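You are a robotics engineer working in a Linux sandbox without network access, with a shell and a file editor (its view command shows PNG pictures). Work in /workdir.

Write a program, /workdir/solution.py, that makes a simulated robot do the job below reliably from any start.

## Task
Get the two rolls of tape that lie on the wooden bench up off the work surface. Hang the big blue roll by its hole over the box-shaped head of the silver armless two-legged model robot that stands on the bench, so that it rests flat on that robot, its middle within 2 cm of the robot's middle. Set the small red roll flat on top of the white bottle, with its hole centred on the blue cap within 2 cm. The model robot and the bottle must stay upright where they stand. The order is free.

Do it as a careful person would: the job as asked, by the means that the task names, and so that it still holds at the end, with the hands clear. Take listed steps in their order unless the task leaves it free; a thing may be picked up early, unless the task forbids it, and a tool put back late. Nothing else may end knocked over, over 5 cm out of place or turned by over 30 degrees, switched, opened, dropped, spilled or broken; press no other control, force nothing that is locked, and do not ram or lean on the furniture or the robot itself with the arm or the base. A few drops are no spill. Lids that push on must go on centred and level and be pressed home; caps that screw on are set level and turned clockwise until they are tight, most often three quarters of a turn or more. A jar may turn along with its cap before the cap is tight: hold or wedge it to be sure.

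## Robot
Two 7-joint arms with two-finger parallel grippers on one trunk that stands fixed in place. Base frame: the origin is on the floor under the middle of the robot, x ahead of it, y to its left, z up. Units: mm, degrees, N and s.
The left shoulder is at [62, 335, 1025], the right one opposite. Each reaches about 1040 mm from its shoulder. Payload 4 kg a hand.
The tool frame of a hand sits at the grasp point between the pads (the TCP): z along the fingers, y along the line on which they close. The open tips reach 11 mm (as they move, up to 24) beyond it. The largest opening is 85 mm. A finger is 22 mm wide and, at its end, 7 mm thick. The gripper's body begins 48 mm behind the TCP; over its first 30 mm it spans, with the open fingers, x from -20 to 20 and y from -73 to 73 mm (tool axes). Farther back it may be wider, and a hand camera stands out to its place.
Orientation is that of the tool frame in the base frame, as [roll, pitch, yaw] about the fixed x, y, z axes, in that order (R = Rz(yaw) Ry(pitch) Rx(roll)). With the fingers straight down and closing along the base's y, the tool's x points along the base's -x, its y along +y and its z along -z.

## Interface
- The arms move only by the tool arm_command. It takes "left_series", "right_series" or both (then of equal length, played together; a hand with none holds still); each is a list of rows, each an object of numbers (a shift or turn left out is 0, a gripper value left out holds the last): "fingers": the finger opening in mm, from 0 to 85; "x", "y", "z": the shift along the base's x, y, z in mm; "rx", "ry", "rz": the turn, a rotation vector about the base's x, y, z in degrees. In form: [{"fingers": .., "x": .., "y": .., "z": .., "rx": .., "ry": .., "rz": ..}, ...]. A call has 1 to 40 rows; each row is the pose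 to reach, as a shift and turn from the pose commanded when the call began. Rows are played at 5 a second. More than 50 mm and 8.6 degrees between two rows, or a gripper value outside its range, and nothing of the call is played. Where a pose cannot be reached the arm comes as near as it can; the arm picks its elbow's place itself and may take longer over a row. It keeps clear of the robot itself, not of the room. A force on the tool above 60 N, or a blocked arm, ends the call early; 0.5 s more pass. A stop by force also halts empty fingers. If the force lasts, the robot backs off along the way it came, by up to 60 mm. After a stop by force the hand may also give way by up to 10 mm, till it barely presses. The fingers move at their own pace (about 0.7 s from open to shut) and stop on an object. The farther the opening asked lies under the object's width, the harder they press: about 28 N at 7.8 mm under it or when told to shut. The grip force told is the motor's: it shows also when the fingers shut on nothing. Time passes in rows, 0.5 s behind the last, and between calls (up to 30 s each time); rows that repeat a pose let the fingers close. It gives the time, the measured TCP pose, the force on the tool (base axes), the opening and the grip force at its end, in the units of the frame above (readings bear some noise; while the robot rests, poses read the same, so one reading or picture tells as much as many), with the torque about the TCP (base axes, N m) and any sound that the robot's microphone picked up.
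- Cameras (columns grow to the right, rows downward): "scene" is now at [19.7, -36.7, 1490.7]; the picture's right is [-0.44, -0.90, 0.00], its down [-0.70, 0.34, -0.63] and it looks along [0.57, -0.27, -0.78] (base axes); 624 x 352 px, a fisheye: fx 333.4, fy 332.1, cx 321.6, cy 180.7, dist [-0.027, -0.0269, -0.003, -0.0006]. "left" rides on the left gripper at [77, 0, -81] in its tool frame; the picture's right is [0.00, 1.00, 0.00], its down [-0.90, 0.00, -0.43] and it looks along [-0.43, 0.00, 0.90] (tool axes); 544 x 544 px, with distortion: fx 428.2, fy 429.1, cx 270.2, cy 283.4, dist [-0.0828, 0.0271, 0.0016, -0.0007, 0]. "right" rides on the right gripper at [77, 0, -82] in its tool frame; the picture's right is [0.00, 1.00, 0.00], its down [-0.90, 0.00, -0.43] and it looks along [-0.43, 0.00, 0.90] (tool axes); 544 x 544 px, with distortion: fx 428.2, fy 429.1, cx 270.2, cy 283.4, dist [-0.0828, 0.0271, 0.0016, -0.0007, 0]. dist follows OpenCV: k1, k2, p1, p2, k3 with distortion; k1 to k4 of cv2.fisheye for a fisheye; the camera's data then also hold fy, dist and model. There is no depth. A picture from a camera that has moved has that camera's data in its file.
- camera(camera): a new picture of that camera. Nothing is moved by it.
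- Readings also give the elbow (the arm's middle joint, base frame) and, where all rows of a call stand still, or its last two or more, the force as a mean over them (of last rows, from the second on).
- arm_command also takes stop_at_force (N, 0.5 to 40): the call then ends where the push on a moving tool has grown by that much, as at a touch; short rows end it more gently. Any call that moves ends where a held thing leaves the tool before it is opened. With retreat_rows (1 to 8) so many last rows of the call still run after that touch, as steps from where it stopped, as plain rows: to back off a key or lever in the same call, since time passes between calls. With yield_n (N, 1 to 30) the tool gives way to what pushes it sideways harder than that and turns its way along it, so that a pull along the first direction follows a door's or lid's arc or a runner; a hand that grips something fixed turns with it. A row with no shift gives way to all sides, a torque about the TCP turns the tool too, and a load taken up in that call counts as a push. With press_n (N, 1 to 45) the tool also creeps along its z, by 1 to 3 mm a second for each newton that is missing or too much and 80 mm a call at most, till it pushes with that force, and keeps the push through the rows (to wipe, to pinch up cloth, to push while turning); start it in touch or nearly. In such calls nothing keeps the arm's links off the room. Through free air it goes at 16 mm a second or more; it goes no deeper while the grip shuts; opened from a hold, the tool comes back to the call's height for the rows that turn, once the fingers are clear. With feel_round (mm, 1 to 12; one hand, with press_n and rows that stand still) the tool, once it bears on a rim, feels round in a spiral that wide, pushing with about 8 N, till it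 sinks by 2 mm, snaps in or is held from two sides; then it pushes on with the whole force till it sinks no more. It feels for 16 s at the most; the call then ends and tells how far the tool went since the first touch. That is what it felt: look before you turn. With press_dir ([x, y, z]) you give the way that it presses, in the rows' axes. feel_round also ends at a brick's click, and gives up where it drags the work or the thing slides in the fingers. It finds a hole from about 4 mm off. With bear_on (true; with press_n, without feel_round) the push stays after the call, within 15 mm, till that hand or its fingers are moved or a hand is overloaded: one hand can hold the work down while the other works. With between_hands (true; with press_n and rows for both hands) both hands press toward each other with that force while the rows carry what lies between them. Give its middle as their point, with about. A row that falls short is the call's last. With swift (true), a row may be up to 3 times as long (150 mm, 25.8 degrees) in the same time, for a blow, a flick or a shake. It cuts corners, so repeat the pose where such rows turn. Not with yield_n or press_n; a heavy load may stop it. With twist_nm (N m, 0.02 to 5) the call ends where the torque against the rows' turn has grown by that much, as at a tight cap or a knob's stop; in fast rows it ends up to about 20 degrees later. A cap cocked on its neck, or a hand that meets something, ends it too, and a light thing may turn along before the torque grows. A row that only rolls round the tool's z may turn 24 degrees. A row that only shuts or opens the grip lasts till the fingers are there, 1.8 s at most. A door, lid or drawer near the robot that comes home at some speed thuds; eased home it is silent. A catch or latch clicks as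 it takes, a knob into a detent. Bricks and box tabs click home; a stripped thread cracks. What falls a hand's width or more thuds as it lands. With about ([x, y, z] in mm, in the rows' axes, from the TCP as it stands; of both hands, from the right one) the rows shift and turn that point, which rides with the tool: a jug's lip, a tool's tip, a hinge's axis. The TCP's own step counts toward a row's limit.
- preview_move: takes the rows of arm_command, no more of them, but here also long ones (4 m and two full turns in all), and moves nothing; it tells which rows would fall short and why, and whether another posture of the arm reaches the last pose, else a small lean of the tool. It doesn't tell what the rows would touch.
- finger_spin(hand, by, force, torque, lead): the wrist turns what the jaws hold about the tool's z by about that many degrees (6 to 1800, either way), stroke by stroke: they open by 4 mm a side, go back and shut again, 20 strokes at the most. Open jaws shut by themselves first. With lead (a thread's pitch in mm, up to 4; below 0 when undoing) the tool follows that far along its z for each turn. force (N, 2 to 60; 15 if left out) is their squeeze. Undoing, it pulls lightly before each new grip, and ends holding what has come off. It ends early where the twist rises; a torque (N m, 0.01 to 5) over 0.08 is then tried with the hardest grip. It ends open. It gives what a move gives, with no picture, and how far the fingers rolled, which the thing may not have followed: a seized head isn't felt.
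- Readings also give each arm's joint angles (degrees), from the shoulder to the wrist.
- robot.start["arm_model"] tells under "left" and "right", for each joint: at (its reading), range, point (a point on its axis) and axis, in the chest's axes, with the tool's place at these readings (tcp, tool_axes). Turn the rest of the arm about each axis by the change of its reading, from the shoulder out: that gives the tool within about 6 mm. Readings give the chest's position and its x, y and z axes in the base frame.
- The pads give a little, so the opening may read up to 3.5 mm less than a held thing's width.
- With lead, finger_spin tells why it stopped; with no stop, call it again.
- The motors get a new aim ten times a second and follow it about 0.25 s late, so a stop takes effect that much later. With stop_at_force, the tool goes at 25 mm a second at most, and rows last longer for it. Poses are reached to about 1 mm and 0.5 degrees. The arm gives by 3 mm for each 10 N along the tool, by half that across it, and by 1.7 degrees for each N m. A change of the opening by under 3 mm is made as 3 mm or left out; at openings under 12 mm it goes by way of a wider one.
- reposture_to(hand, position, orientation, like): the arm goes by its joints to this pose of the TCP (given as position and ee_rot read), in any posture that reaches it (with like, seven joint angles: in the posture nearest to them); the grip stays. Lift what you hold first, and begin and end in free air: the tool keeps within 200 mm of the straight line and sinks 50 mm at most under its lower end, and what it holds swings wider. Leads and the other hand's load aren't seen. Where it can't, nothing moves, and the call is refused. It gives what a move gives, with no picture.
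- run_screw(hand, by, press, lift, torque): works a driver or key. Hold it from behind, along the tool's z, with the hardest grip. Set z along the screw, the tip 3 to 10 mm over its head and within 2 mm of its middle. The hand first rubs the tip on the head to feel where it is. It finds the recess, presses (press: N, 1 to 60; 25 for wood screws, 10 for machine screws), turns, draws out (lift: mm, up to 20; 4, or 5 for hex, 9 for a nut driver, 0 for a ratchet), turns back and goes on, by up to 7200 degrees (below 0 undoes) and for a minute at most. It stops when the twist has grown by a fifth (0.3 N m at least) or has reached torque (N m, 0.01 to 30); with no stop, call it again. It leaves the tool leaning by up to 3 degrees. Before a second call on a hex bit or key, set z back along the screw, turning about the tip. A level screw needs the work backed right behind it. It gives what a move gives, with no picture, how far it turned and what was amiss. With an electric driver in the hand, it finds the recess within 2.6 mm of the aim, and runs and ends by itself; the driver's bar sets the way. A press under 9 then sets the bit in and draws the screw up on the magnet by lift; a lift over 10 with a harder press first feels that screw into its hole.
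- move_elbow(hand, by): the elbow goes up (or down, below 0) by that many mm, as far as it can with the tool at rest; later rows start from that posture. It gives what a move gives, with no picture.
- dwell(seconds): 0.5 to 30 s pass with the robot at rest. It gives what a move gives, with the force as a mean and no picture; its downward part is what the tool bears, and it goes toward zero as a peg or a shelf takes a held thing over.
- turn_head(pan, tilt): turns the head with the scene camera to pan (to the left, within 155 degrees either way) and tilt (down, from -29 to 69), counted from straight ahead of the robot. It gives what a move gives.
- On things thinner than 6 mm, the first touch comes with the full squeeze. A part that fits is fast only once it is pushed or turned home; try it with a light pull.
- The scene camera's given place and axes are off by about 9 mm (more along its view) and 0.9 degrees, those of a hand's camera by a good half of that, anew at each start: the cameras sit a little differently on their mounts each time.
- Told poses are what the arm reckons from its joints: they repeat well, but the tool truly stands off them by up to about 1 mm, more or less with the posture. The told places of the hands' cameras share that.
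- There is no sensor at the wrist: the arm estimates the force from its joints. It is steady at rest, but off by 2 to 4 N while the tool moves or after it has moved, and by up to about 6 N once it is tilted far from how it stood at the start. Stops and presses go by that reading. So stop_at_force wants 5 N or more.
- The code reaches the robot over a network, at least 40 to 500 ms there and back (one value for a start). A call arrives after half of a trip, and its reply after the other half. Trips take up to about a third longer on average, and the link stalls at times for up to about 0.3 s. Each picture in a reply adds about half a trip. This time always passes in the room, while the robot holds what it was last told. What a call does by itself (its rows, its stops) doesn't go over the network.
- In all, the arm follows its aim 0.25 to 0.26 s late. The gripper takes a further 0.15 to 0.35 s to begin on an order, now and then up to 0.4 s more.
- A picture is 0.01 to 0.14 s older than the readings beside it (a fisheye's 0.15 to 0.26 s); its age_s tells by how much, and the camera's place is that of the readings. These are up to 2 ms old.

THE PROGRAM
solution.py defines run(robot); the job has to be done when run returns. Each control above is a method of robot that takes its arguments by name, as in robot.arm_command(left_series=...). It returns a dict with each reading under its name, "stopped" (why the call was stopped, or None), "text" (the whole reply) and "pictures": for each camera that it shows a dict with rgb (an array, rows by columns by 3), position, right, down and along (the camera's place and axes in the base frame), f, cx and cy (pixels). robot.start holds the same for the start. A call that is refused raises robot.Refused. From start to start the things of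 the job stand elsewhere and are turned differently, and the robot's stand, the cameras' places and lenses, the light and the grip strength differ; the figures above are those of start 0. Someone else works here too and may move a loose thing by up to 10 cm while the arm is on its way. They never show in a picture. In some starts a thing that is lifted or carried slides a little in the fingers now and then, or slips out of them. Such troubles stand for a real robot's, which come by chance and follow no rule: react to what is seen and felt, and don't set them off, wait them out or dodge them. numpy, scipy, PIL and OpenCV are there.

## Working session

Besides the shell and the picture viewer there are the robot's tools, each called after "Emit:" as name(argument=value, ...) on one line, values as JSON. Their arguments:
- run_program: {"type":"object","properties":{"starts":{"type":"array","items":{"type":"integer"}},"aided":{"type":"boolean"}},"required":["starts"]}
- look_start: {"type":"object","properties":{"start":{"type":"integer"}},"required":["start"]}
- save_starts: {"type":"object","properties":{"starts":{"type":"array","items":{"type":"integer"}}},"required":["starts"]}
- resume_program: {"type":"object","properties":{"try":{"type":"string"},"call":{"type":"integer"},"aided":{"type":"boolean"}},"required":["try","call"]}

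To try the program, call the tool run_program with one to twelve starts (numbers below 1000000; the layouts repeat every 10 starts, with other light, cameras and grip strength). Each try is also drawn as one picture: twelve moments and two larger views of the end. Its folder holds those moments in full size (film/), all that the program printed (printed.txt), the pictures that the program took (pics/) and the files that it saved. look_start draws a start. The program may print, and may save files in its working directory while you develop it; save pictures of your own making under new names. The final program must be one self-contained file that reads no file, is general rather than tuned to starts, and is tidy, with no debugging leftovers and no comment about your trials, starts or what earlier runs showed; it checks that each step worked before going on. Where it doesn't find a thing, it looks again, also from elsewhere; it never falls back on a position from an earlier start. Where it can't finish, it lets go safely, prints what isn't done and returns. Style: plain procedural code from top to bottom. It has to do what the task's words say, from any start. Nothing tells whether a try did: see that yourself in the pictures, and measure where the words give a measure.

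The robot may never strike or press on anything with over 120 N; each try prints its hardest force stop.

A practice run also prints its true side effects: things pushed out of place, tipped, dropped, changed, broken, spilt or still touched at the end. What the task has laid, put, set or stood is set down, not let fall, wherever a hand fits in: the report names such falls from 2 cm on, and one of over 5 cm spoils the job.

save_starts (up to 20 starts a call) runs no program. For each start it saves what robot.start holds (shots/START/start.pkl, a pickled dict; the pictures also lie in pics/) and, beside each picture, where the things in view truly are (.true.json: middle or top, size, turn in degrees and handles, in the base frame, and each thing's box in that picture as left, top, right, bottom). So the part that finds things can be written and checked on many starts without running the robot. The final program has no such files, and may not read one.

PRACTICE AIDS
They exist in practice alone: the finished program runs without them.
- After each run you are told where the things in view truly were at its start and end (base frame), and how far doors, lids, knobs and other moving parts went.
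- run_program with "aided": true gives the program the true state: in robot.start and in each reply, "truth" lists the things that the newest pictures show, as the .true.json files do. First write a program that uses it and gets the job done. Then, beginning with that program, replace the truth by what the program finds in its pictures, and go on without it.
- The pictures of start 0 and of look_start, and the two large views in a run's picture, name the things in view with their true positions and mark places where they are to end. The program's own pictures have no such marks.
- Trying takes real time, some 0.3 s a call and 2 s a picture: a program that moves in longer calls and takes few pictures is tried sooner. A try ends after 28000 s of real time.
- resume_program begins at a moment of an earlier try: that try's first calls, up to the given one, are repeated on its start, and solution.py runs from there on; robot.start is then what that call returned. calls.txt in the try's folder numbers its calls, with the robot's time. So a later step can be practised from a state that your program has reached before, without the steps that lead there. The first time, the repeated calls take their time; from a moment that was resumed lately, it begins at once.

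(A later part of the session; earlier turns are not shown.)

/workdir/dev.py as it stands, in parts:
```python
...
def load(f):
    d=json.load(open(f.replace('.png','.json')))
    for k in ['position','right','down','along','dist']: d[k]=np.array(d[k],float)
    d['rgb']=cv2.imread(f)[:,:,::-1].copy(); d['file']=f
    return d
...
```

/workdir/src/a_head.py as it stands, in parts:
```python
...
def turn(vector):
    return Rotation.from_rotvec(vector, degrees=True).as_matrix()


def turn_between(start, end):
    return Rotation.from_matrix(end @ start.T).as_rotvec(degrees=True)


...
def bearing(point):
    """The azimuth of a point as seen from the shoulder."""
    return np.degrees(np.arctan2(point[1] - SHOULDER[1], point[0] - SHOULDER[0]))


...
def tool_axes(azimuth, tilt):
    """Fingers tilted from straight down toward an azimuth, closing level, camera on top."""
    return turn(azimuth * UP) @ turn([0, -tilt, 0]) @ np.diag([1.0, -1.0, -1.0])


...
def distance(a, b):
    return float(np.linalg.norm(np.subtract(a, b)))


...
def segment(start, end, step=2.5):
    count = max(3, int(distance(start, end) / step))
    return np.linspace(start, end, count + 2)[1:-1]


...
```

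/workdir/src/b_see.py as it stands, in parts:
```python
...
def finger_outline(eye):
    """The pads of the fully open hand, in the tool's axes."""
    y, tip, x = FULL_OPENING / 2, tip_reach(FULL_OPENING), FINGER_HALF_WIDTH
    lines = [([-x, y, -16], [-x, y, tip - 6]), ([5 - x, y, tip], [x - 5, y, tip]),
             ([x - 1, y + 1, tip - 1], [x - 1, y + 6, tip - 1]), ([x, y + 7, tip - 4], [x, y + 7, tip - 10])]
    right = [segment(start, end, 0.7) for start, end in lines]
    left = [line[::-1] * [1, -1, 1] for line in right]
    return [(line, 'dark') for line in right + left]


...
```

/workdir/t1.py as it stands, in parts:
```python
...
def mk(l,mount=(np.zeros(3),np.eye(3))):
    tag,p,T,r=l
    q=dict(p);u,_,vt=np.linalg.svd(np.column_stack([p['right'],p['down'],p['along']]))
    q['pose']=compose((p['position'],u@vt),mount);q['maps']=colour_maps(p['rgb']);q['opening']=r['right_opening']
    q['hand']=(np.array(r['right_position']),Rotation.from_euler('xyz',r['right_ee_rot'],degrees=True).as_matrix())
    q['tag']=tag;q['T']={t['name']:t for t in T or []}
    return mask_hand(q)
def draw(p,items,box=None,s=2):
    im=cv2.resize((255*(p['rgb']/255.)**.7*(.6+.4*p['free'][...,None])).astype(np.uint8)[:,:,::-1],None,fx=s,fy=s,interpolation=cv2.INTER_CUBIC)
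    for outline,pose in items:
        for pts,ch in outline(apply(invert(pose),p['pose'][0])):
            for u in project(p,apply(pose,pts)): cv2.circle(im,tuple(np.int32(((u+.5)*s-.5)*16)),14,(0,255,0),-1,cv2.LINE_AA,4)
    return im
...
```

```bash
cd /workdir && cat t1.py lib1.py dev.py stereo_t.py sheet.py && cat solution.py | tail -90
```

```text
import sys,pickle,time
exec(open('src/a_head.py').read()+open('src/b_see.py').read())
np.set_printoptions(suppress=True,linewidth=200,precision=2)
def mk(l,mount=(np.zeros(3),np.eye(3))):
    tag,p,T,r=l
    q=dict(p);u,_,vt=np.linalg.svd(np.column_stack([p['right'],p['down'],p['along']]))
    q['pose']=compose((p['position'],u@vt),mount);q['maps']=colour_maps(p['rgb']);q['opening']=r['right_opening']
    q['hand']=(np.array(r['right_position']),Rotation.from_euler('xyz',r['right_ee_rot'],degrees=True).as_matrix())
    q['tag']=tag;q['T']={t['name']:t for t in T or []}
    return mask_hand(q)
def draw(p,items,box=None,s=2):
    im=cv2.resize((255*(p['rgb']/255.)**.7*(.6+.4*p['free'][...,None])).astype(np.uint8)[:,:,::-1],None,fx=s,fy=s,interpolation=cv2.INTER_CUBIC)
    for outline,pose in items:
        for pts,ch in outline(apply(invert(pose),p['pose'][0])):
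            for u in project(p,apply(pose,pts)): cv2.circle(im,tuple(np.int32(((u+.5)*s-.5)*16)),14,(0,255,0),-1,cv2.LINE_AA,4)
    return im
def calib(P):
    m=dict(P[0]);m['rgb']=np.mean([p['rgb'] for p in P],0);m['maps']=colour_maps(m['rgb']);m['free']=np.ones_like(m['free'])
    pose,share,n=fit_pose([m],finger_outline,m['hand'],np.array([5,5,5,.3,.3,.3]),(40,25,12,6,3,3))
    mount=compose(invert(m['pose']),compose(m['hand'],compose(invert(pose),m['pose'])))
    return mount,share,n,m,pose
if __name__=='__main__':
    ims=[]
    for run in ['006_start0','007_start10','007_start8']:
        L=pickle.load(open(f'runs/{run}/log.pkl','rb'))
        t=time.time();mount,share,n,m,pose=calib([mk(l) for l in L[:4]]);print(run,mount[0],turn_between(np.eye(3),mount[1]),share,n,time.time()-t)
        ims.append(draw(m,[(finger_outline,pose)],s=3)[990:1560])
        for l in L:
            p=mk(l,mount)
            for roll,name in [(RED,'insulating tape'),(BLUE,'masking tape')]:
                if name in p['T'] and p['tag'].startswith(roll['name']):
                    c=np.array(p['T'][name]['centre']);c[2]+=.5*(c[2]<735)
                    pose,share,n=fit_pose([p],lambda e:roll_outline(roll,e),(c+[2,-2,2],LEVEL),np.array([5,5,5,5,5,.01]))
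                    print('  ',p['tag'],pose[0]-c,turn_between(LEVEL,pose[1]),round(share,2),n)
    cv2.imwrite('v/a.png',np.vstack(ims[:2]))
import numpy as np, cv2, pickle, time
from scipy.spatial.transform import Rotation as Rot
UP = np.array([0, 0, 1.])
def rot_of(r, hand='right'):
    return Rot.from_euler('xyz', r[hand + '_ee_rot'], degrees=True).as_matrix()

def tool(az, tilt):
    a, t = np.radians([az, tilt])
    h = np.array([np.cos(a), np.sin(a), 0]); up = np.array([0, 0, 1.])
    z = h*np.sin(t) - up*np.cos(t)
    x = h*np.cos(t) + up*np.sin(t)
    return np.column_stack([x, np.cross(z, x), z])

def rows_to(p0, R0, p1, R1, step=40, astep=7, fingers=None):
    rv = Rot.from_matrix(R1 @ R0.T).as_rotvec(degrees=True)
    d = np.array(p1, float) - p0
    n = int(max(1, np.ceil(np.linalg.norm(d)/step), np.ceil(np.linalg.norm(rv)/astep)))
    rows = []
    for k in range(1, n+1):
        s = k/n
        row = dict(zip(['x','y','z','rx','ry','rz'], map(float, np.r_[d*s, rv*s])))
        if fingers is not None: row['fingers'] = fingers
        rows.append(row)
    return rows

def go(robot, st, p1, R1, hand='right', force=None, **kw):
    r = st['r']
    p0, R0 = st.get(hand) or (np.array(r[hand+'_position']), rot_of(r, hand))
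    rows = rows_to(p0, R0, p1, R1, **kw)
    st['r'] = r = robot.arm_command(**{hand+'_series': rows}, **({'stop_at_force': force} if force else {}))
    st[hand] = None if r['stopped'] else (np.array(p1, float), R1)
    print('go', np.round(p1,1), 'err', np.round(np.array(r[hand+'_position'])-p1,1), round(np.degrees(Rot.from_matrix(rot_of(r,hand)@R1.T).magnitude()),1), r[hand+'_joint angles'], r[hand+'_ft_force'], r[hand+'_opening'], r['stopped'], r['time'])
    return r

def grip(robot, st, f):
    st['r'] = r = robot.arm_command(right_series=[{'fingers': f}]*2)
    print('grip', f, r['right_opening'], r['right_gripper_force'], r['right_ft_force'], r['stopped'])

def look_pose(target, az, pitch, dist):
    R = tool(az, pitch + 25.4)
    along = R @ np.array([-0.43, 0, 0.903])
    cam = np.array(target) - along*dist
    return cam - R @ np.array([77, 0, -82.]), R
def bearing(p):
    return np.degrees(np.arctan2(p[1]+335, p[0]-62))
def snap(robot, st, tag, cam='right'):
    r = robot.camera(camera=cam)
    st.setdefault('log', []).append((tag, r['pictures'][cam], r.get('truth'), {k: v for k, v in st['r'].items() if k.startswith('right')}))
    for t in r.get('truth', []):
        st['T'][t['name']] = t
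    print('   ', tag, [(t['name'][:9], t['centre'], t.get('tilt', t.get('now'))) for t in r.get('truth', []) if t['name'] in ('masking tape', 'insulating tape', 'alcohol bottle', 'linkage robot', 'linkage robot head')])
    pickle.dump(st['log'], open('log.pkl', 'wb'))
import json,glob,pickle,numpy as np,cv2
from scipy.spatial.transform import Rotation as Rot
from scipy.optimize import least_squares
def load(f):
    d=json.load(open(f.replace('.png','.json')))
    for k in ['position','right','down','along','dist']: d[k]=np.array(d[k],float)
    d['rgb']=cv2.imread(f)[:,:,::-1].copy(); d['file']=f
    return d
def axes(p):
    u,_,vt=np.linalg.svd(np.column_stack([p['right'],p['down'],p['along']])); return u@vt
def K(p): return np.array([[p['f'],0,p['cx']],[0,p['fy'],p['cy']],[0,0,1]])
def fix(p,e):
    R=axes(p); q=dict(p); q['position']=p['position']+R@e[:3]
    R=R@Rot.from_rotvec(e[3:],degrees=True).as_matrix()
    q['right'],q['down'],q['along']=R.T; return q
def proj(p,X):
    c=(np.asarray(X,float)-p['position'])@axes(p)
    x,y=c[...,0]/c[...,2],c[...,1]/c[...,2]; r2=x*x+y*y
    if p['model']=='fisheye':
        r=np.sqrt(r2)+1e-12;t=np.arctan(r);k=p['dist'];s=t*(1+k[0]*t**2+k[1]*t**4+k[2]*t**6+k[3]*t**8)/r
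        xd,yd=x*s,y*s
    else:
        k1,k2,p1,p2,k3=p['dist'];s=1+k1*r2+k2*r2*r2+k3*r2**3
        xd=x*s+2*p1*x*y+p2*(r2+2*x*x);yd=y*s+p1*(r2+2*y*y)+2*p2*x*y
    return np.stack([xd*p['f']+p['cx'],yd*p['fy']+p['cy']],-1)
def rays(p,uv):
    uv=np.asarray(uv,float).reshape(-1,1,2)
    n=(cv2.fisheye.undistortPoints(uv,K(p),p['dist']) if p['model']=='fisheye' else cv2.undistortPoints(uv,K(p),p['dist'])).reshape(-1,2)
    d=np.c_[n,np.ones(len(n))]@axes(p).T
    return d/np.linalg.norm(d,axis=1,keepdims=True)
def onz(p,uv,z):
    d=rays(p,uv); return p['position']+d*((z-p['position'][2])/d[:,2])[:,None]
def tri(obs):
    A=np.zeros((3,3));b=np.zeros(3)
    for p,uv in obs:
        d=rays(p,uv)[0];M=np.eye(3)-np.outer(d,d);A+=M;b+=M@p['position']
    X=np.linalg.solve(A,b)
    return X,[round(float(np.linalg.norm(proj(p,X)-uv)),1) for p,uv in obs]
def calib(P,verbose=True):
    sift=cv2.SIFT_create(contrastThreshold=0.015);F=[sift.detectAndCompute(cv2.cvtColor(p['rgb'],cv2.COLOR_RGB2GRAY),None) for p in P]
    M=[]
    for i in range(len(P)):
        for j in range(i):
            if np.linalg.norm(P[i]['position']-P[j]['position'])<15: continue
            m=[a for a,b in cv2.BFMatcher().knnMatch(F[i][1],F[j][1],k=2) if a.distance<0.7*b.distance]
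            if len(m)<8: continue
            a=np.array([F[i][0][x.queryIdx].pt for x in m]);b=np.array([F[j][0][x.trainIdx].pt for x in m])
            k=np.linalg.norm(a-b,axis=1)>3
            if k.sum()>=8: M.append((i,j,rays(P[i],a[k])@axes(P[i]),rays(P[j],b[k])@axes(P[j])))
    def res(e):
        Q=[fix(p,e) for p in P];out=[]
        for i,j,a,b in M:
            a=a@axes(Q[i]).T;b=b@axes(Q[j]).T;t=Q[i]['position']-Q[j]['position']
            n1=np.cross(t,a);n2=np.cross(t,b)
            out.append((n1*b).sum(1)/np.sqrt((n1**2).sum(1)+(n2**2).sum(1))*430)
        return np.concatenate(out+[e/np.array([4,4,4,.4,.4,.4])*.5])
    s=least_squares(res,np.zeros(6),loss='cauchy',f_scale=1.5);s=least_squares(res,s.x,loss='cauchy',f_scale=.5)
    if verbose: print('calib',s.x.round(2),len(s.fun),np.median(abs(res(np.zeros(6)))).round(2),np.median(abs(s.fun)).round(2))
    return s.x
def rect(p,c,z,half,res):
    g=np.arange(-half,half,res);X=np.stack([c[0]-g[:,None]+0*g,c[1]-g[None,:]+0*g[:,None],np.full((len(g),len(g)),z)],-1)
    uv=proj(p,X).astype(np.float32);return cv2.remap(p['rgb'],uv[...,0],uv[...,1],cv2.INTER_CUBIC)
def truth(s):
    T={}
    for c in ['scene','right','left']:
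        for t in json.load(open(f'shots/{s}/pics/000_{c}.true.json'))['things']: T[t['name']]=t
    return T
def save(f,im): cv2.imwrite(f,np.ascontiguousarray(im[:,:,::-1]))
from dev import *
import time,sys
def cloud(a,b):
    # common virtual camera with x along the baseline
    base=b['position']-a['position'];B=np.linalg.norm(base);x=base/B
    z=a['along']-x*(a['along']@x);z/=np.linalg.norm(z);R=np.column_stack([x,np.cross(z,x),z])
    f=300;n=420
    u,v=np.meshgrid(np.arange(n)-n/2,np.arange(n)-n/2);D=np.dstack([u/f,v/f,np.ones_like(u)])@R.T
    ims=[]
    for p in (a,b):
        uv=proj(p,p['position']+D).astype(np.float32);im=cv2.remap(cv2.GaussianBlur(p['rgb'],(0,0),.7),uv[...,0],uv[...,1],cv2.INTER_LINEAR)
        im=(255*(im/255.)**.6).astype(np.uint8)
        ims.append(cv2.copyMakeBorder(im,0,0,112,0,cv2.BORDER_CONSTANT))
    sg=cv2.StereoSGBM_create(4,112,5,P1=8*3*25,P2=32*3*25,disp12MaxDiff=1,uniquenessRatio=12,speckleWindowSize=60,speckleRange=1,mode=cv2.STEREO_SGBM_MODE_HH)
    d=sg.compute(*ims)[:,112:]/16.
    g=cv2.cvtColor(ims[0][:,112:],cv2.COLOR_RGB2GRAY).astype(np.float32)
    gx=abs(cv2.Sobel(cv2.GaussianBlur(g,(0,0),1),cv2.CV_32F,1,0))/8
    ok=(d>5)&(gx>2.5)&(g>0)
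    X=a['position']+D*(f*B/np.maximum(d,1))[...,None]
    return X[ok],ims[0][:,112:],d*ok
if __name__=='__main__':
    L=pickle.load(open(sys.argv[1]+'/log.pkl','rb'));P=[l[1] for l in L if l[0]=='survey']
    t=time.time();C=[cloud(P[i+1],P[i]) for i in range(len(P)-1)];print(time.time()-t)
    from scipy.spatial import cKDTree
    keep=[]
    for i,c in enumerate(C):
        o=cKDTree(np.vstack([k[0] for j,k in enumerate(C) if j!=i]));keep.append(c[0][o.query(c[0],k=3)[0][:,-1]<6])
    X=np.vstack(keep);X=X[(X[:,2]>735)]
    H=np.zeros((420,420));i=((1100-X[:,0])/2).astype(int);j=((370-X[:,1])/2).astype(int);k=(i>=0)&(i<420)&(j>=0)&(j<420);np.maximum.at(H,(i[k],j[k]),X[k,2]-720)
    col=lambda a:cv2.applyColorMap(np.clip(a,0,255).astype(np.uint8),cv2.COLORMAP_TURBO)[:,:,::-1]*(a>0)[...,None]
    save('v/a.png',np.vstack([np.hstack([c[1] for c in C]+[col(H*.45)]),np.hstack([col(c[2]*3) for c in C]+[col(H*0)])]).astype(np.uint8))
import sys,pickle,cv2,numpy as np
L=pickle.load(open(sys.argv[1]+'/log.pkl','rb'));a,b=int(sys.argv[2]),int(sys.argv[3]);cols=4;s=.8
ims=[]
for k,l in list(enumerate(L))[a:b]:
    im=cv2.resize(np.ascontiguousarray(l[1]['rgb'][:,:,::-1]),(436,436),interpolation=cv2.INTER_AREA);cv2.putText(im,f'{k} {l[0]}',(5,18),0,.6,(0,255,255),1);ims.append(im)
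while len(ims)%cols: ims.append(ims[0]*0)
cv2.imwrite('v/a.png',np.vstack([np.hstack(ims[i:i+cols]) for i in range(0,len(ims),cols)]))
import numpy as np, cv2, pickle, time
from scipy.spatial.transform import Rotation as Rot
UP = np.array([0, 0, 1.])
def rot_of(r, hand='right'):
    return Rot.from_euler('xyz', r[hand + '_ee_rot'], degrees=True).as_matrix()

def tool(az, tilt):
    a, t = np.radians([az, tilt])
    h = np.array([np.cos(a), np.sin(a), 0]); up = np.array([0, 0, 1.])
    z = h*np.sin(t) - up*np.cos(t)
    x = h*np.cos(t) + up*np.sin(t)
    return np.column_stack([x, np.cross(z, x), z])

def rows_to(p0, R0, p1, R1, step=40, astep=7, fingers=None):
    rv = Rot.from_matrix(R1 @ R0.T).as_rotvec(degrees=True)
    d = np.array(p1, float) - p0
    n = int(max(1, np.ceil(np.linalg.norm(d)/step), np.ceil(np.linalg.norm(rv)/astep)))
    rows = []
    for k in range(1, n+1):
        s = k/n
        row = dict(zip(['x','y','z','rx','ry','rz'], map(float, np.r_[d*s, rv*s])))
        if fingers is not None: row['fingers'] = fingers
        rows.append(row)
    return rows

def go(robot, st, p1, R1, hand='right', force=None, **kw):
    r = st['r']
    p0, R0 = st.get(hand) or (np.array(r[hand+'_position']), rot_of(r, hand))
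    rows = rows_to(p0, R0, p1, R1, **kw)
    st['r'] = r = robot.arm_command(**{hand+'_series': rows}, **({'stop_at_force': force} if force else {}))
    st[hand] = None if r['stopped'] else (np.array(p1, float), R1)
    print('go', np.round(p1,1), 'err', np.round(np.array(r[hand+'_position'])-p1,1), round(np.degrees(Rot.from_matrix(rot_of(r,hand)@R1.T).magnitude()),1), r[hand+'_joint angles'], r[hand+'_ft_force'], r[hand+'_opening'], r['stopped'], r['time'])
    return r

def grip(robot, st, f):
    st['r'] = r = robot.arm_command(right_series=[{'fingers': f}]*2)
    print('grip', f, r['right_opening'], r['right_gripper_force'], r['right_ft_force'], r['stopped'])

def look_pose(target, az, pitch, dist):
    R = tool(az, pitch + 25.4)
    along = R @ np.array([-0.43, 0, 0.903])
    cam = np.array(target) - along*dist
    return cam - R @ np.array([77, 0, -82.]), R
def bearing(p):
    return np.degrees(np.arctan2(p[1]+335, p[0]-62))
def snap(robot, st, tag, cam='right'):
    r = robot.camera(camera=cam)
    st.setdefault('log', []).append((tag, r['pictures'][cam], r.get('truth'), {k: v for k, v in st['r'].items() if k.startswith('right')}))
    for t in r.get('truth', []):
        st['T'][t['name']] = t
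    print('   ', tag, [(t['name'][:9], t['centre'], t.get('tilt', t.get('now'))) for t in r.get('truth', []) if t['name'] in ('masking tape', 'insulating tape', 'alcohol bottle', 'linkage robot', 'linkage robot head')])
    pickle.dump(st['log'], open('log.pkl', 'wb'))

def run(robot):
    st = {'r': robot.start}
    r = robot.start
    T = st['T'] = {t['name']: t for t in r['truth']}
    robot.turn_head(pan=0, tilt=45)
    r = go(robot, st, [200, 300, 1250], rot_of(r, 'left'), 'left')
    go(robot, st, [400, -150, 1220], tool(80, 10))
    go(robot, st, [440, -150, 1220], tool(10, 40))
    for y in [-220, -160, -100, -40]:
        go(robot, st, [450, y, 1220], tool(10, 62)); snap(robot, st, 'survey')
    # blue
    blue = np.array(T['masking tape']['centre']); az = bearing(blue); R = tool(az, 45)
    h = np.array([np.cos(np.radians(az)), np.sin(np.radians(az)), 0]); left = np.cross(UP, h)
    side = -1
    tcp = np.r_[blue[:2], 748.] + side*left*44.5 - 5*h
    go(robot, st, [520, -100, 1000], R, fingers=45)
    go(robot, st, tcp + [-40, 40, 180], R); snap(robot, st, 'blue far')
    go(robot, st, tcp + [0, 0, 50], R); snap(robot, st, 'blue near')
    go(robot, st, tcp, R, step=10, force=10); snap(robot, st, 'blue at')
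    grip(robot, st, 5); snap(robot, st, 'blue gripped')
    go(robot, st, tcp + [0, 0, 30], R, step=10); snap(robot, st, 'blue held')
    off = (np.array(T['masking tape']['centre']) - (tcp + [0, 0, 30])) @ R
    print('off', off)
    print(go(robot, st, tcp + [-60, -20, 80], R, step=20)['text'][:400])
    go(robot, st, tcp + [-60, -20, 430], R, step=30); snap(robot, st, 'blue high')
    head = np.r_[T['linkage robot head']['centre'][:2], 1070.]
    az = (T['linkage robot']['yaw'] + 17 + 25) % 90 - 25
    R = tool(az, 45); h = np.array([np.cos(np.radians(az)), np.sin(np.radians(az)), 0]); left = np.cross(UP, h)
    tcp = head + side*left*8 + UP*12.5 - R @ off
    go(robot, st, tcp + UP*80 - h*90 - side*left*30, R, step=20); snap(robot, st, 'head far')
    go(robot, st, tcp + UP*55, R, step=20); snap(robot, st, 'head 55')
    for z in [30, 15, 8, 2]:
        go(robot, st, tcp + UP*z, R, step=3, force=6); snap(robot, st, 'head %d' % z)
    grip(robot, st, st['r']['right_opening'] + 8); snap(robot, st, 'released')
    go(robot, st, tcp + UP*50, R, step=5); snap(robot, st, 'clear')
    go(robot, st, *look_pose(head, az, 50, 280)); snap(robot, st, 'side')
```

```bash
cd /workdir && cat > t2.py <<'EOF'
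exec(open('t1.py').read().split("if __name__")[0])
L=pickle.load(open('runs/007_start0/log.pkl','rb'))
mount=(np.array([3.9,3.0,4.7]),turn([-.48,-.14,.13]))
P=[mk(l,mount) for l in L[:4]]
m=dict(P[0]);m['rgb']=np.mean([p['rgb'] for p in P],0);m['free']=np.ones_like(m['free'])
print(m['opening'])
im=draw(m,[(finger_outline,m['hand'])],s=4)
cv2.imwrite('v/a.png',cv2.resize(np.hstack([im[1300:2176,0:800],im[1300:2176,1376:2176]]),None,fx=.9,fy=.9))
EOF
python t2.py
```

```text
85.2
```

View /workdir/v/a.png

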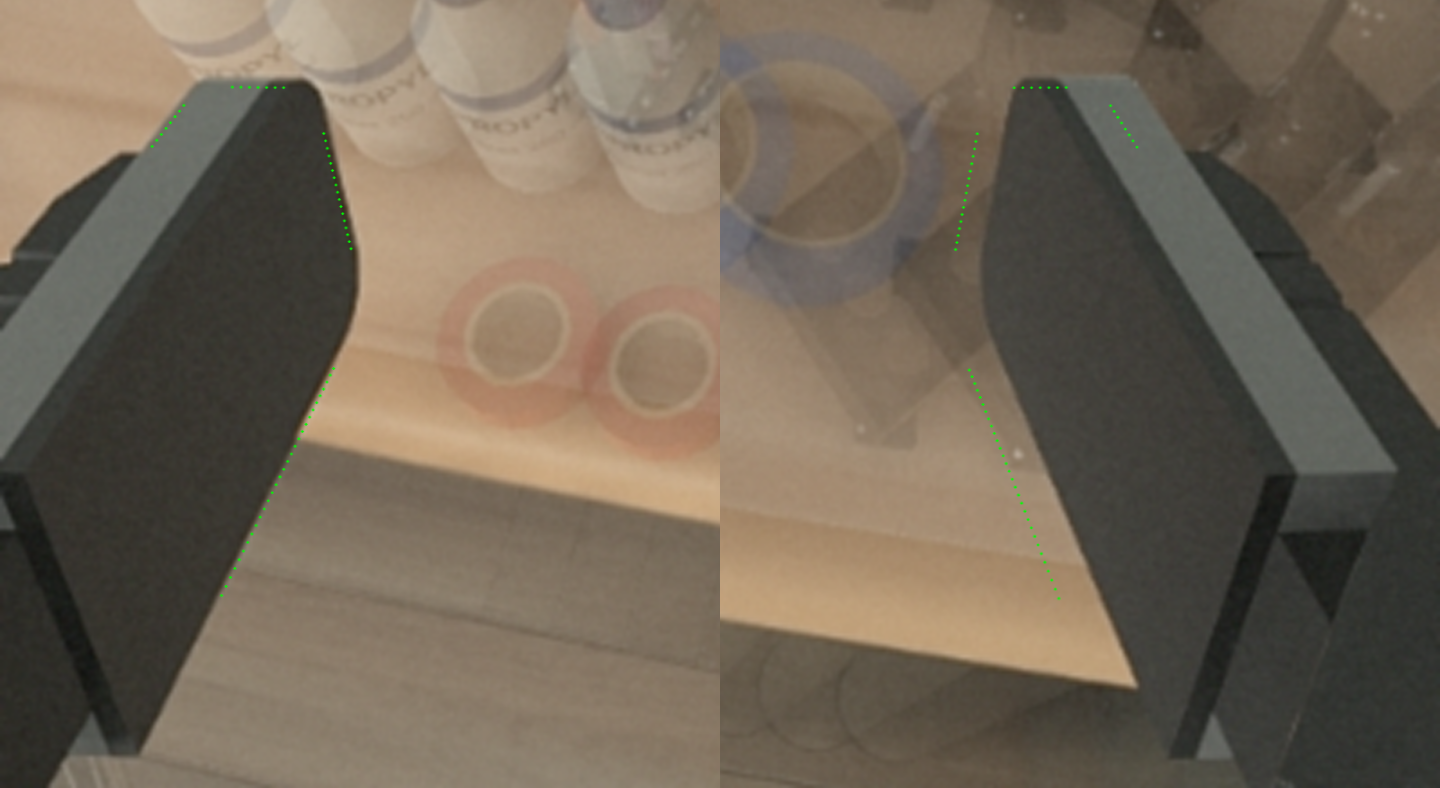

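```bash
cd /workdir && python - <<'EOF'
s=open('src/b_see.py').read()
s=s.replace("""    right = [segment(start, end, 0.7) for start, end in lines]""","""    right = [segment(end, start, 0.7) for start, end in lines]""")
open('src/b_see.py','w').write(s)
EOF
python t1.py
```

```text
006_start0 [2.38 5.47 6.99] [-0.   -0.1   0.06] 0.7419354838709677 92 0.8301408290863037
   red far [ 0.34  1.25 -2.31] [2.14 0.37 0.  ] 0.78 169
   red near [-0.48  0.54 -0.62] [ 0.2   0.38 -0.  ] 0.76 165
   red at [-0.76  0.49 -1.  ] [ 0.09 -0.07  0.  ] 0.85 183
   red gripped [-0.3   0.35 -1.16] [-0.35 -0.36  0.  ] 0.76 150
   red held [-0.92  0.38 -1.11] [-0.05  0.36  0.  ] 0.87 171
   blue far [0.23 0.62 0.48] [0.37 1.13 0.  ] 0.82 160
   blue near [-0.31  0.71 -0.61] [ 0.38  0.73 -0.  ] 0.85 118
   blue at [-0.17  0.46 -0.55] [ 0.    0.33 -0.  ] 0.88 101
   blue gripped [ 0.35 -2.11 -2.5 ] [ 7.39  1.24 -0.  ] 0.37 34
   blue held [-0.38  0.68 -1.33] [ 0.53  0.46 -0.  ] 0.87 77
   blue high [1.79 1.9  3.1 ] [ 1.88  0.48 -0.  ] 0.97 37
007_start10 [-0.85 -2.13 -0.27] [-0.01 -0.13 -0.22] 0.7419354838709677 92 0.5767979621887207
   blue far [-0.81  1.27  1.18] [ 0.59  0.5  -0.  ] 0.8 155
   blue near [-0.08  0.7   0.1 ] [ 0.17  0.36 -0.  ] 0.8 121
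   blue at [ 0.22  0.82 -0.27] [ 0.07  0.52 -0.  ] 0.82 100
   blue gripped [-1.86 -2.01  4.45] [-0.53 -0.87  0.  ] 0.35 36
   blue held [ 0.7   0.99 -0.87] [0.7  0.68 0.  ] 0.91 94
   blue high [ 0.3   1.15 -0.59] [ 0.51  0.73 -0.  ] 0.83 86
007_start8 [ 0.61  2.82 -1.96] [ 0.14 -0.29 -0.67] 0.717741935483871 89 0.5280578136444092
   blue far [-0.44  0.07  0.06] [ 0.77 -0.21 -0.  ] 0.74 145
   blue near [-0.28  0.56 -3.3 ] [ 0.55  0.28 -0.  ] 0.82 47
   blue at [-0.59  0.12 -3.7 ] [0.56 0.47 0.  ] 0.89 39
   blue gripped [ 2. -2.  2.] [0. 0. 0.] 0.0 0
   blue held [ 2. -2.  2.] [0. 0. 0.] 0.0 0
   blue high [ 0.34 -0.53  3.49] [ 0.83 -1.98  0.  ] 0.94 17
```

View /workdir/v/a.png

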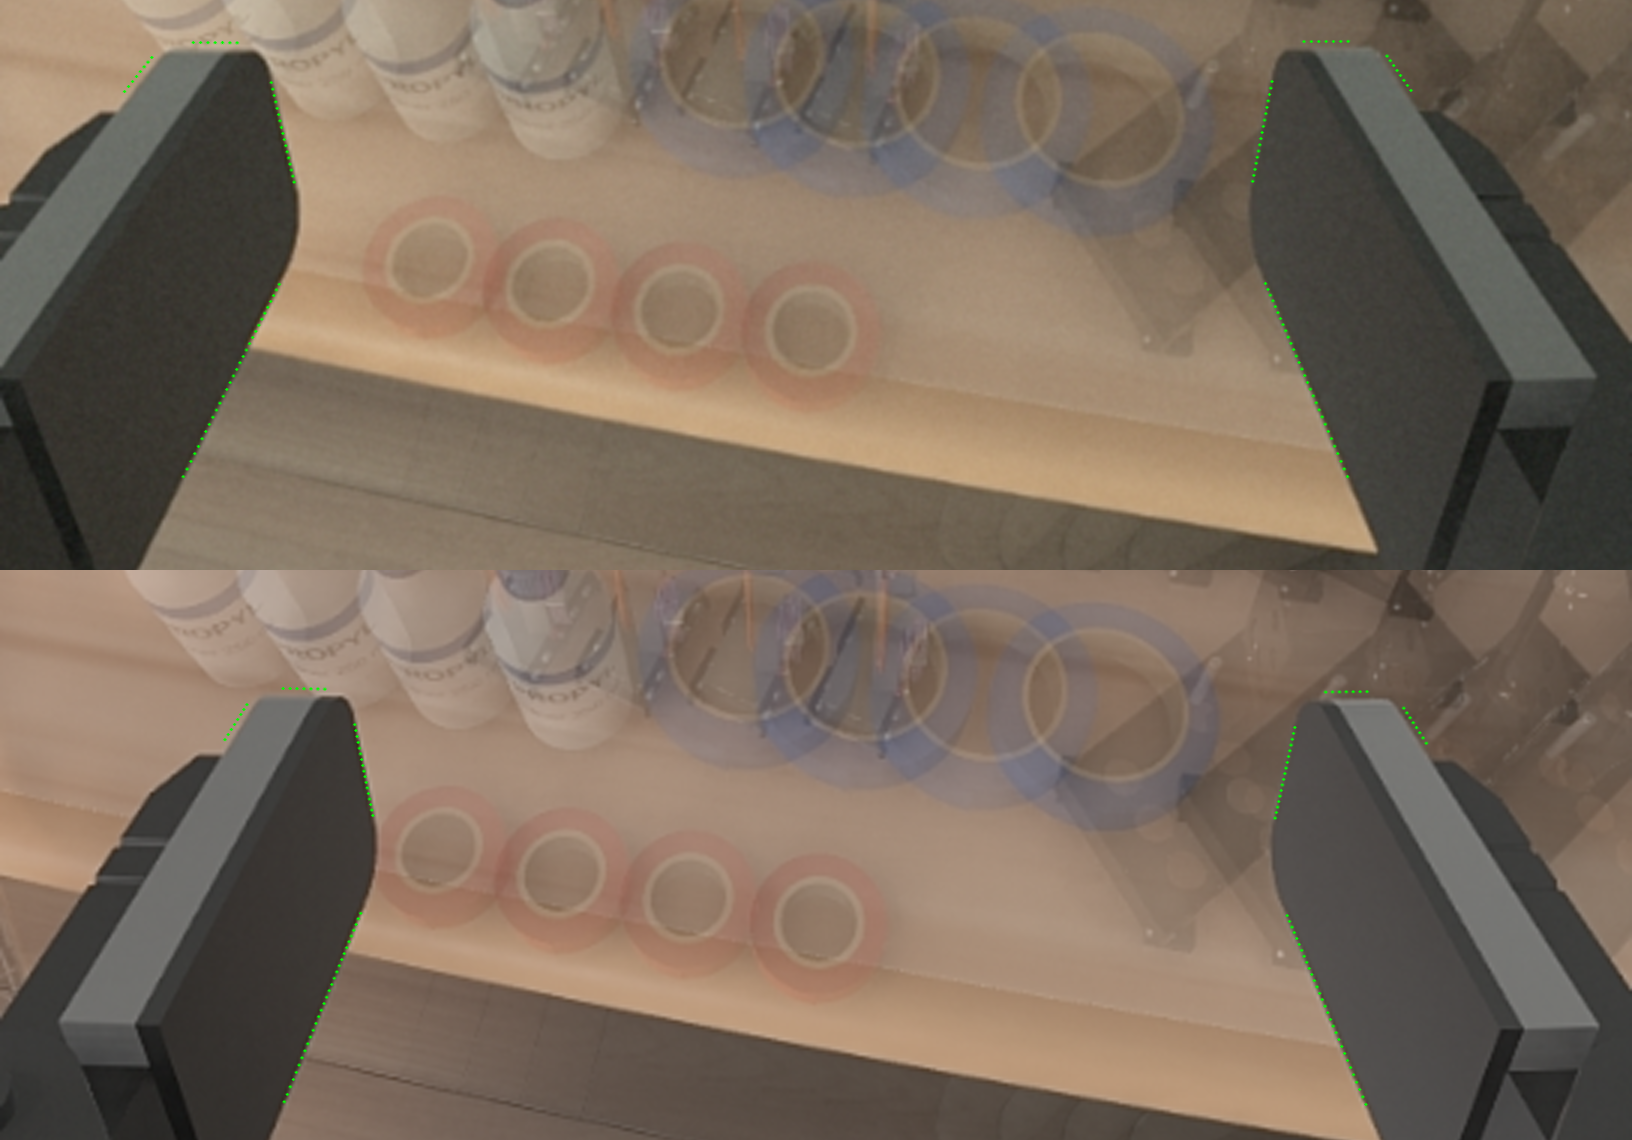

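```bash
cd /workdir && python - <<'EOF'
s=open('src/b_see.py').read()
s=s.replace("""             ([x - 1, y + 1, tip - 1], [x - 1, y + 6, tip - 1]), ([x, y + 7, tip - 4], [x, y + 7, tip - 10])]""",
"""             ([x - 1.5, y + 1, tip - 1.5], [x - 1.5, y + 6, tip - 1.5]),
             ([x, y + 6.6, tip - 5], [x, y + 6.6, tip - 10])]""")
open('src/b_see.py','w').write(s)
EOF
cat > src/x_collect.py <<'EOF'

import pickle
def hand_pose(world, hand='right'):
    reading = world['reading']
    rotation = Rotation.from_euler('xyz', reading[hand + '_ee_rot'], degrees=True).as_matrix()
    return np.array(reading[hand + '_position']), rotation

def between(start, end, step):
    spin = turn_between(start[1], end[1])
    count = int(np.clip(max(distance(start[0], end[0]) / step, np.linalg.norm(spin) / 7) + 1, 1, 40))
    return [(start[0] + share * (end[0] - start[0]), turn(share * spin) @ start[1])
            for share in np.arange(1, count + 1) / count]

def move(robot, world, goal, step=40, hand='right', **options):
    start = hand_pose(world, hand)
    rows = [dict(zip(('x', 'y', 'z', 'rx', 'ry', 'rz'), map(float, np.r_[position - start[0], turn_between(start[1], rotation)])))
            for position, rotation in between(start, goal, step)]
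    r = world['reading'] = robot.arm_command(**{hand + '_series': rows}, **options)
    e = distance(hand_pose(world, hand)[0], goal[0])
    if e > 2 or r['stopped']: print('short', goal[0].round(), round(e), r['stopped'])
    world['j'].append(r['right_joint angles'])

def view_pose(point, rotation, reach):
    return point - rotation @ (np.array([77, 0, -82.]) + reach * np.array([-0.174, 0, 0.985])), rotation

def run(robot):
    world = {'reading': robot.start, 'j': []}
    log = []; T = {t['name']: t for t in robot.start['truth']}
    def snap(tag):
        r = robot.camera(camera='right')
        T.update({t['name']: t for t in r['truth']})
        log.append((tag, r['pictures']['right'], r['truth'], {k: v for k, v in world['reading'].items() if k.startswith('right')}))
    move(robot, world, (np.array([200, 300, 1250.]), hand_pose(world, 'left')[1]), hand='left')
    move(robot, world, (np.array([400, -150, 1220.]), tool_axes(80, 10)))
    for centre, az, tilt in (((440, -110, 1220), 55, 72), ((450, -130, 1220), 18, 62), ((460, -150, 1220), -12, 62)):
        R = tool_axes(az, tilt)
        for s in (-50, 0, 60):
            move(robot, world, (centre + s * R[:, 1], R)); snap('survey')
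    for name, z, tilt in (('linkage robot head', 1070, 50), ('alcohol bottle', 871, 45)):
        p = np.r_[T[name]['centre'][:2], z]
        move(robot, world, view_pose(p, tool_axes(bearing(p), tilt), 260)); snap(name)
        move(robot, world, (np.array([480, -130, 1200.]), tool_axes(18, 50)))
    print(np.min(world['j'], 0), np.max(world['j'], 0))
    pickle.dump(log, open('log.pkl', 'wb'))
EOF
cat src/a_head.py src/x_collect.py > solution.py
```

```text
(no output)
```

Emit:
run_program(starts=[1,2,3], aided=true)

```text
start 1: the program ran to its end; ended at 38 s after 26 calls; force stops 0; side effects: none; picture: runs/008_start1/film.png
truly, at the start (base frame, mm): masking tape middle [638.0, -80.0, 732.0], turned 167.0 degrees; linkage robot middle [777.0, 3.0, 897.0], turned 175.0 degrees; insulating tape middle [594.0, 62.0, 729.0], turned 38.0 degrees; alcohol bottle middle [670.0, 170.0, 794.0], turned -90.0 degrees; stilt robot head middle [426.0, 344.0, 1104.0], turned to -0.0 degrees (shut -60.0, open 60.0); stilt robot left arm middle [324.0, 368.0, 1051.0], turned to -0.0 degrees (shut 0.0, open 100.0); stilt robot middle [426.0, 340.0, 934.0], turned -90.0 degrees; black robot left arm middle [691.0, -333.0, 1095.0], turned to -0.0 degrees (shut 0.0, open 100.0)
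truly, at the end (base frame, mm): masking tape middle [638.0, -80.0, 732.0], turned 167.0 degrees; linkage robot middle [777.0, 3.0, 897.0], turned 175.0 degrees; insulating tape middle [594.0, 62.0, 729.0], turned 38.0 degrees; alcohol bottle middle [670.0, 170.0, 794.0], turned -90.0 degrees; stilt robot left arm middle [324.0, 368.0, 1051.0], turned to -0.0 degrees (shut 0.0, open 100.0); stilt robot head middle [426.0, 344.0, 1104.0], turned to -0.0 degrees (shut -60.0, open 60.0); linkage robot head middle [778.0, 6.0, 1091.0], turned to 0.0 degrees (shut -60.0, open 60.0); stilt robot middle [426.0, 340.0, 934.0], turned -90.0 degrees
truly, parts that move: stilt robot head turns from -60 (shut) to 60 (open) degrees: -0 at the start, -0 to -0 on the way, -0 at the end; stilt robot left arm turns from 0 (shut) to 100 (open) degrees: -0 at the start, -0 to -0 on the way, -0 at the end; black robot left arm turns from 0 (shut) to 100 (open) degrees: -0 at the start, -0 to -0 on the way, -0 at the end; linkage robot head turns from -60 (shut) to 60 (open) degrees: 0 at the start, 0 to 0 on the way, 0 at the end; stilt robot right arm turns from 0 (shut) to 100 (open) degrees: -0 at the start, -0 to -0 on the way, -0 at the end; black robot head turns from -60 (shut) to 60 (open) degrees: -0 at the start, -0 to -0 on the way, -0 at the end; black robot right arm turns from 0 (shut) to 100 (open) degrees: -0 at the start, -0 to -0 on the way, -0 at the end; low e string tuning peg turns from -180 (shut) to 180 (open) degrees: 0 at the start, 0 to 0 on the way, 0 at the end
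short [ 639.  -60. 1158.] 2 None
[-141.5  -39.2 -176.3   68.3  -78.2    5.5  -40. ] [ 44.9  13.   51.2 128.5  36.  101.8 146.7]

start 2: the program ran to its end; ended at 32 s after 26 calls; force stops 0; side effects: none; picture: runs/008_start2/film.png
truly, at the start (base frame, mm): masking tape middle [700.0, -170.0, 732.0], turned -90.0 degrees; linkage robot middle [862.0, -51.0, 897.0], turned 152.0 degrees; insulating tape middle [714.0, -1.0, 729.0], turned 104.0 degrees; alcohol bottle middle [720.0, 120.0, 794.0], turned -90.0 degrees; stilt robot head middle [476.0, 294.0, 1104.0], turned to -0.0 degrees (shut -60.0, open 60.0); stilt robot left arm middle [374.0, 318.0, 1051.0], turned to -0.0 degrees (shut 0.0, open 100.0); stilt robot middle [476.0, 290.0, 934.0], turned -90.0 degrees; stilt robot right arm middle [580.0, 275.0, 1051.0], turned to -0.0 degrees (shut 0.0, open 100.0)
truly, at the end (base frame, mm): masking tape middle [700.0, -170.0, 732.0], turned -90.0 degrees; linkage robot middle [862.0, -51.0, 897.0], turned 152.0 degrees; insulating tape middle [714.0, -1.0, 729.0], turned 104.0 degrees; alcohol bottle middle [720.0, 120.0, 794.0], turned -90.0 degrees; stilt robot left arm middle [374.0, 318.0, 1051.0], turned to -0.0 degrees (shut 0.0, open 100.0); stilt robot head middle [476.0, 294.0, 1104.0], turned to -0.0 degrees (shut -60.0, open 60.0); stilt robot middle [476.0, 290.0, 934.0], turned -90.0 degrees; linkage robot head middle [864.0, -49.0, 1091.0], turned to 0.0 degrees (shut -60.0, open 60.0); stilt robot right arm middle [580.0, 275.0, 1051.0], turned to -0.0 degrees (shut 0.0, open 100.0)
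truly, parts that move: stilt robot head turns from -60 (shut) to 60 (open) degrees: -0 at the start, -0 to -0 on the way, -0 at the end; stilt robot left arm turns from 0 (shut) to 100 (open) degrees: -0 at the start, -0 to -0 on the way, -0 at the end; stilt robot right arm turns from 0 (shut) to 100 (open) degrees: -0 at the start, -0 to -0 on the way, -0 at the end; linkage robot head turns from -60 (shut) to 60 (open) degrees: 0 at the start, 0 to 0 on the way, 0 at the end; black robot left arm turns from 0 (shut) to 100 (open) degrees: -0 at the start, -0 to -0 on the way, -0 at the end; black robot head turns from -60 (shut) to 60 (open) degrees: -0 at the start, -0 to -0 on the way, -0 at the end; black robot right arm turns from 0 (shut) to 100 (open) degrees: -0 at the start, -0 to -0 on the way, -0 at the end; low e string tuning peg turns from -180 (shut) to 180 (open) degrees: 0 at the start, 0 to 0 on the way, 0 at the end
[-145.4  -39.2 -174.9   68.   -78.2    6.1  -43.3] [ 44.7  14.9  51.2 128.5  42.6 101.7 147.2]

start 3: the program ran to its end; ended at 34 s after 26 calls; force stops 0; side effects: none; picture: runs/008_start3/film.png
truly, at the start (base frame, mm): masking tape middle [684.0, -134.0, 732.0], turned 123.0 degrees; linkage robot middle [850.0, -54.0, 897.0], turned 161.0 degrees; insulating tape middle [715.0, 1.0, 729.0], turned -104.0 degrees; alcohol bottle middle [720.0, 120.0, 794.0], turned -90.0 degrees; stilt robot head middle [476.0, 294.0, 1104.0], turned to -0.0 degrees (shut -60.0, open 60.0); stilt robot left arm middle [374.0, 318.0, 1051.0], turned to -0.0 degrees (shut 0.0, open 100.0); stilt robot middle [476.0, 290.0, 934.0], turned -90.0 degrees
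truly, at the end (base frame, mm): masking tape middle [684.0, -134.0, 732.0], turned 123.0 degrees; linkage robot middle [850.0, -54.0, 897.0], turned 161.0 degrees; insulating tape middle [715.0, 1.0, 729.0], turned -104.0 degrees; alcohol bottle middle [720.0, 120.0, 794.0], turned -90.0 degrees; stilt robot left arm middle [374.0, 318.0, 1051.0], turned to -0.0 degrees (shut 0.0, open 100.0); stilt robot head middle [476.0, 294.0, 1104.0], turned to -0.0 degrees (shut -60.0, open 60.0); stilt robot middle [476.0, 290.0, 934.0], turned -90.0 degrees; linkage robot head middle [851.0, -52.0, 1091.0], turned to 0.0 degrees (shut -60.0, open 60.0); stilt robot right arm middle [580.0, 275.0, 1051.0], turned to -0.0 degrees (shut 0.0, open 100.0)
truly, parts that move: stilt robot head turns from -60 (shut) to 60 (open) degrees: -0 at the start, -0 to -0 on the way, -0 at the end; stilt robot left arm turns from 0 (shut) to 100 (open) degrees: -0 at the start, -0 to -0 on the way, -0 at the end; stilt robot right arm turns from 0 (shut) to 100 (open) degrees: -0 at the start, -0 to -0 on the way, -0 at the end; linkage robot head turns from -60 (shut) to 60 (open) degrees: 0 at the start, 0 to 0 on the way, 0 at the end; black robot head turns from -60 (shut) to 60 (open) degrees: -0 at the start, -0 to -0 on the way, -0 at the end; black robot left arm turns from 0 (shut) to 100 (open) degrees: -0 at the start, -0 to -0 on the way, -0 at the end; black robot right arm turns from 0 (shut) to 100 (open) degrees: -0 at the start, -0 to -0 on the way, -0 at the end; low e string tuning peg turns from -180 (shut) to 180 (open) degrees: 0 at the start, 0 to 0 on the way, 0 at the end
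[-145.6  -37.6 -175.    68.2  -73.8    6.3  -45.4] [ 63.   15.4  65.6 128.9  44.1 101.4 151.6]
```

```bash
cd /workdir && python sheet.py runs/008_start1 0 11 && python - <<'EOF'
import pickle
for s in (1,2):
    L=pickle.load(open(f'runs/008_start{s}/log.pkl','rb'))
    for l in L: print(l[0],l[3]['right_joint angles'],l[3]['right_elbow'])
EOF
cat runs/008_start1/calls.txt | cut -c1-100 | head -12
```

```text
survey [44.7, -21.2, 27.8, 128.5, -76.0, 31.4, 97.2] [-42.2, -439.0, 1418.0]
survey [44.9, -16.0, 39.0, 124.7, -76.6, 41.4, 103.3] [-14.9, -413.8, 1430.1]
survey [43.6, -6.7, 51.2, 118.4, -78.2, 56.0, 107.1] [32.9, -365.9, 1443.0]
survey [-29.0, -30.5, -45.2, 116.3, -36.6, 25.1, 17.3] [-133.9, -230.9, 1385.2]
survey [-21.6, -26.1, -34.6, 118.3, -35.8, 24.0, 24.4] [-117.9, -266.9, 1400.9]
survey [-10.4, -22.4, -17.4, 120.1, -38.3, 23.4, 35.8] [-99.9, -306.1, 1412.8]
survey [-55.6, -39.2, -69.8, 100.5, -1.6, 40.2, -40.0] [-100.1, -112.0, 1346.9]
survey [-47.7, -36.7, -60.9, 108.0, 0.6, 35.3, -36.9] [-118.9, -146.1, 1359.0]
survey [-39.1, -34.7, -49.2, 114.7, 2.7, 31.5, -32.3] [-134.0, -181.9, 1368.0]
linkage robot head [-126.8, -17.2, -137.5, 89.3, -34.7, 31.6, 30.0] [124.0, -218.1, 1426.1]
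alcohol bottle [-141.5, -26.9, -176.3, 104.8, -50.5, 5.5, 52.3] [197.8, -197.0, 1400.0]
survey [44.2, -21.5, 26.9, 128.5, -75.8, 30.8, 96.7] [-45.0, -440.0, 1417.1]
survey [44.7, -15.9, 38.7, 124.8, -76.8, 41.4, 103.0] [-15.0, -413.0, 1430.1]
survey [43.4, -6.5, 51.2, 118.4, -78.2, 56.4, 107.4] [34.2, -365.0, 1442.8]
survey [-29.9, -30.7, -45.7, 116.0, -37.0, 25.7, 17.8] [-133.0, -226.9, 1384.0]
survey [-21.7, -26.1, -34.2, 118.3, -36.6, 24.2, 25.2] [-118.2, -266.0, 1401.0]
survey [-11.7, -22.3, -18.4, 119.7, -38.6, 23.8, 36.0] [-98.8, -303.0, 1413.0]
survey [-55.0, -39.2, -69.8, 101.1, -0.6, 39.4, -41.0] [-103.1, -114.0, 1346.9]
survey [-47.0, -36.1, -60.9, 108.2, 1.4, 35.0, -37.7] [-118.1, -151.2, 1362.0]
survey [-39.0, -34.3, -49.5, 113.9, 3.6, 32.8, -33.1] [-131.9, -184.0, 1369.9]
linkage robot head [-140.3, -24.5, -143.4, 78.9, -36.2, 34.5, 29.0] [186.0, -203.1, 1405.9]
alcohol bottle [-145.4, -28.0, -174.9, 102.8, -45.8, 6.1, 47.1] [212.9, -203.1, 1395.9]
1 2.1 s arm_command
2 5.8 s arm_command
3 8.6 s arm_command
4 8.9 s camera
5 10.1 s arm_command
6 10.3 s camera
7 11.6 s arm_command
8 11.8 s camera
9 14.6 s arm_command
10 14.8 s camera
11 16.1 s arm_command
12 16.4 s camera
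```

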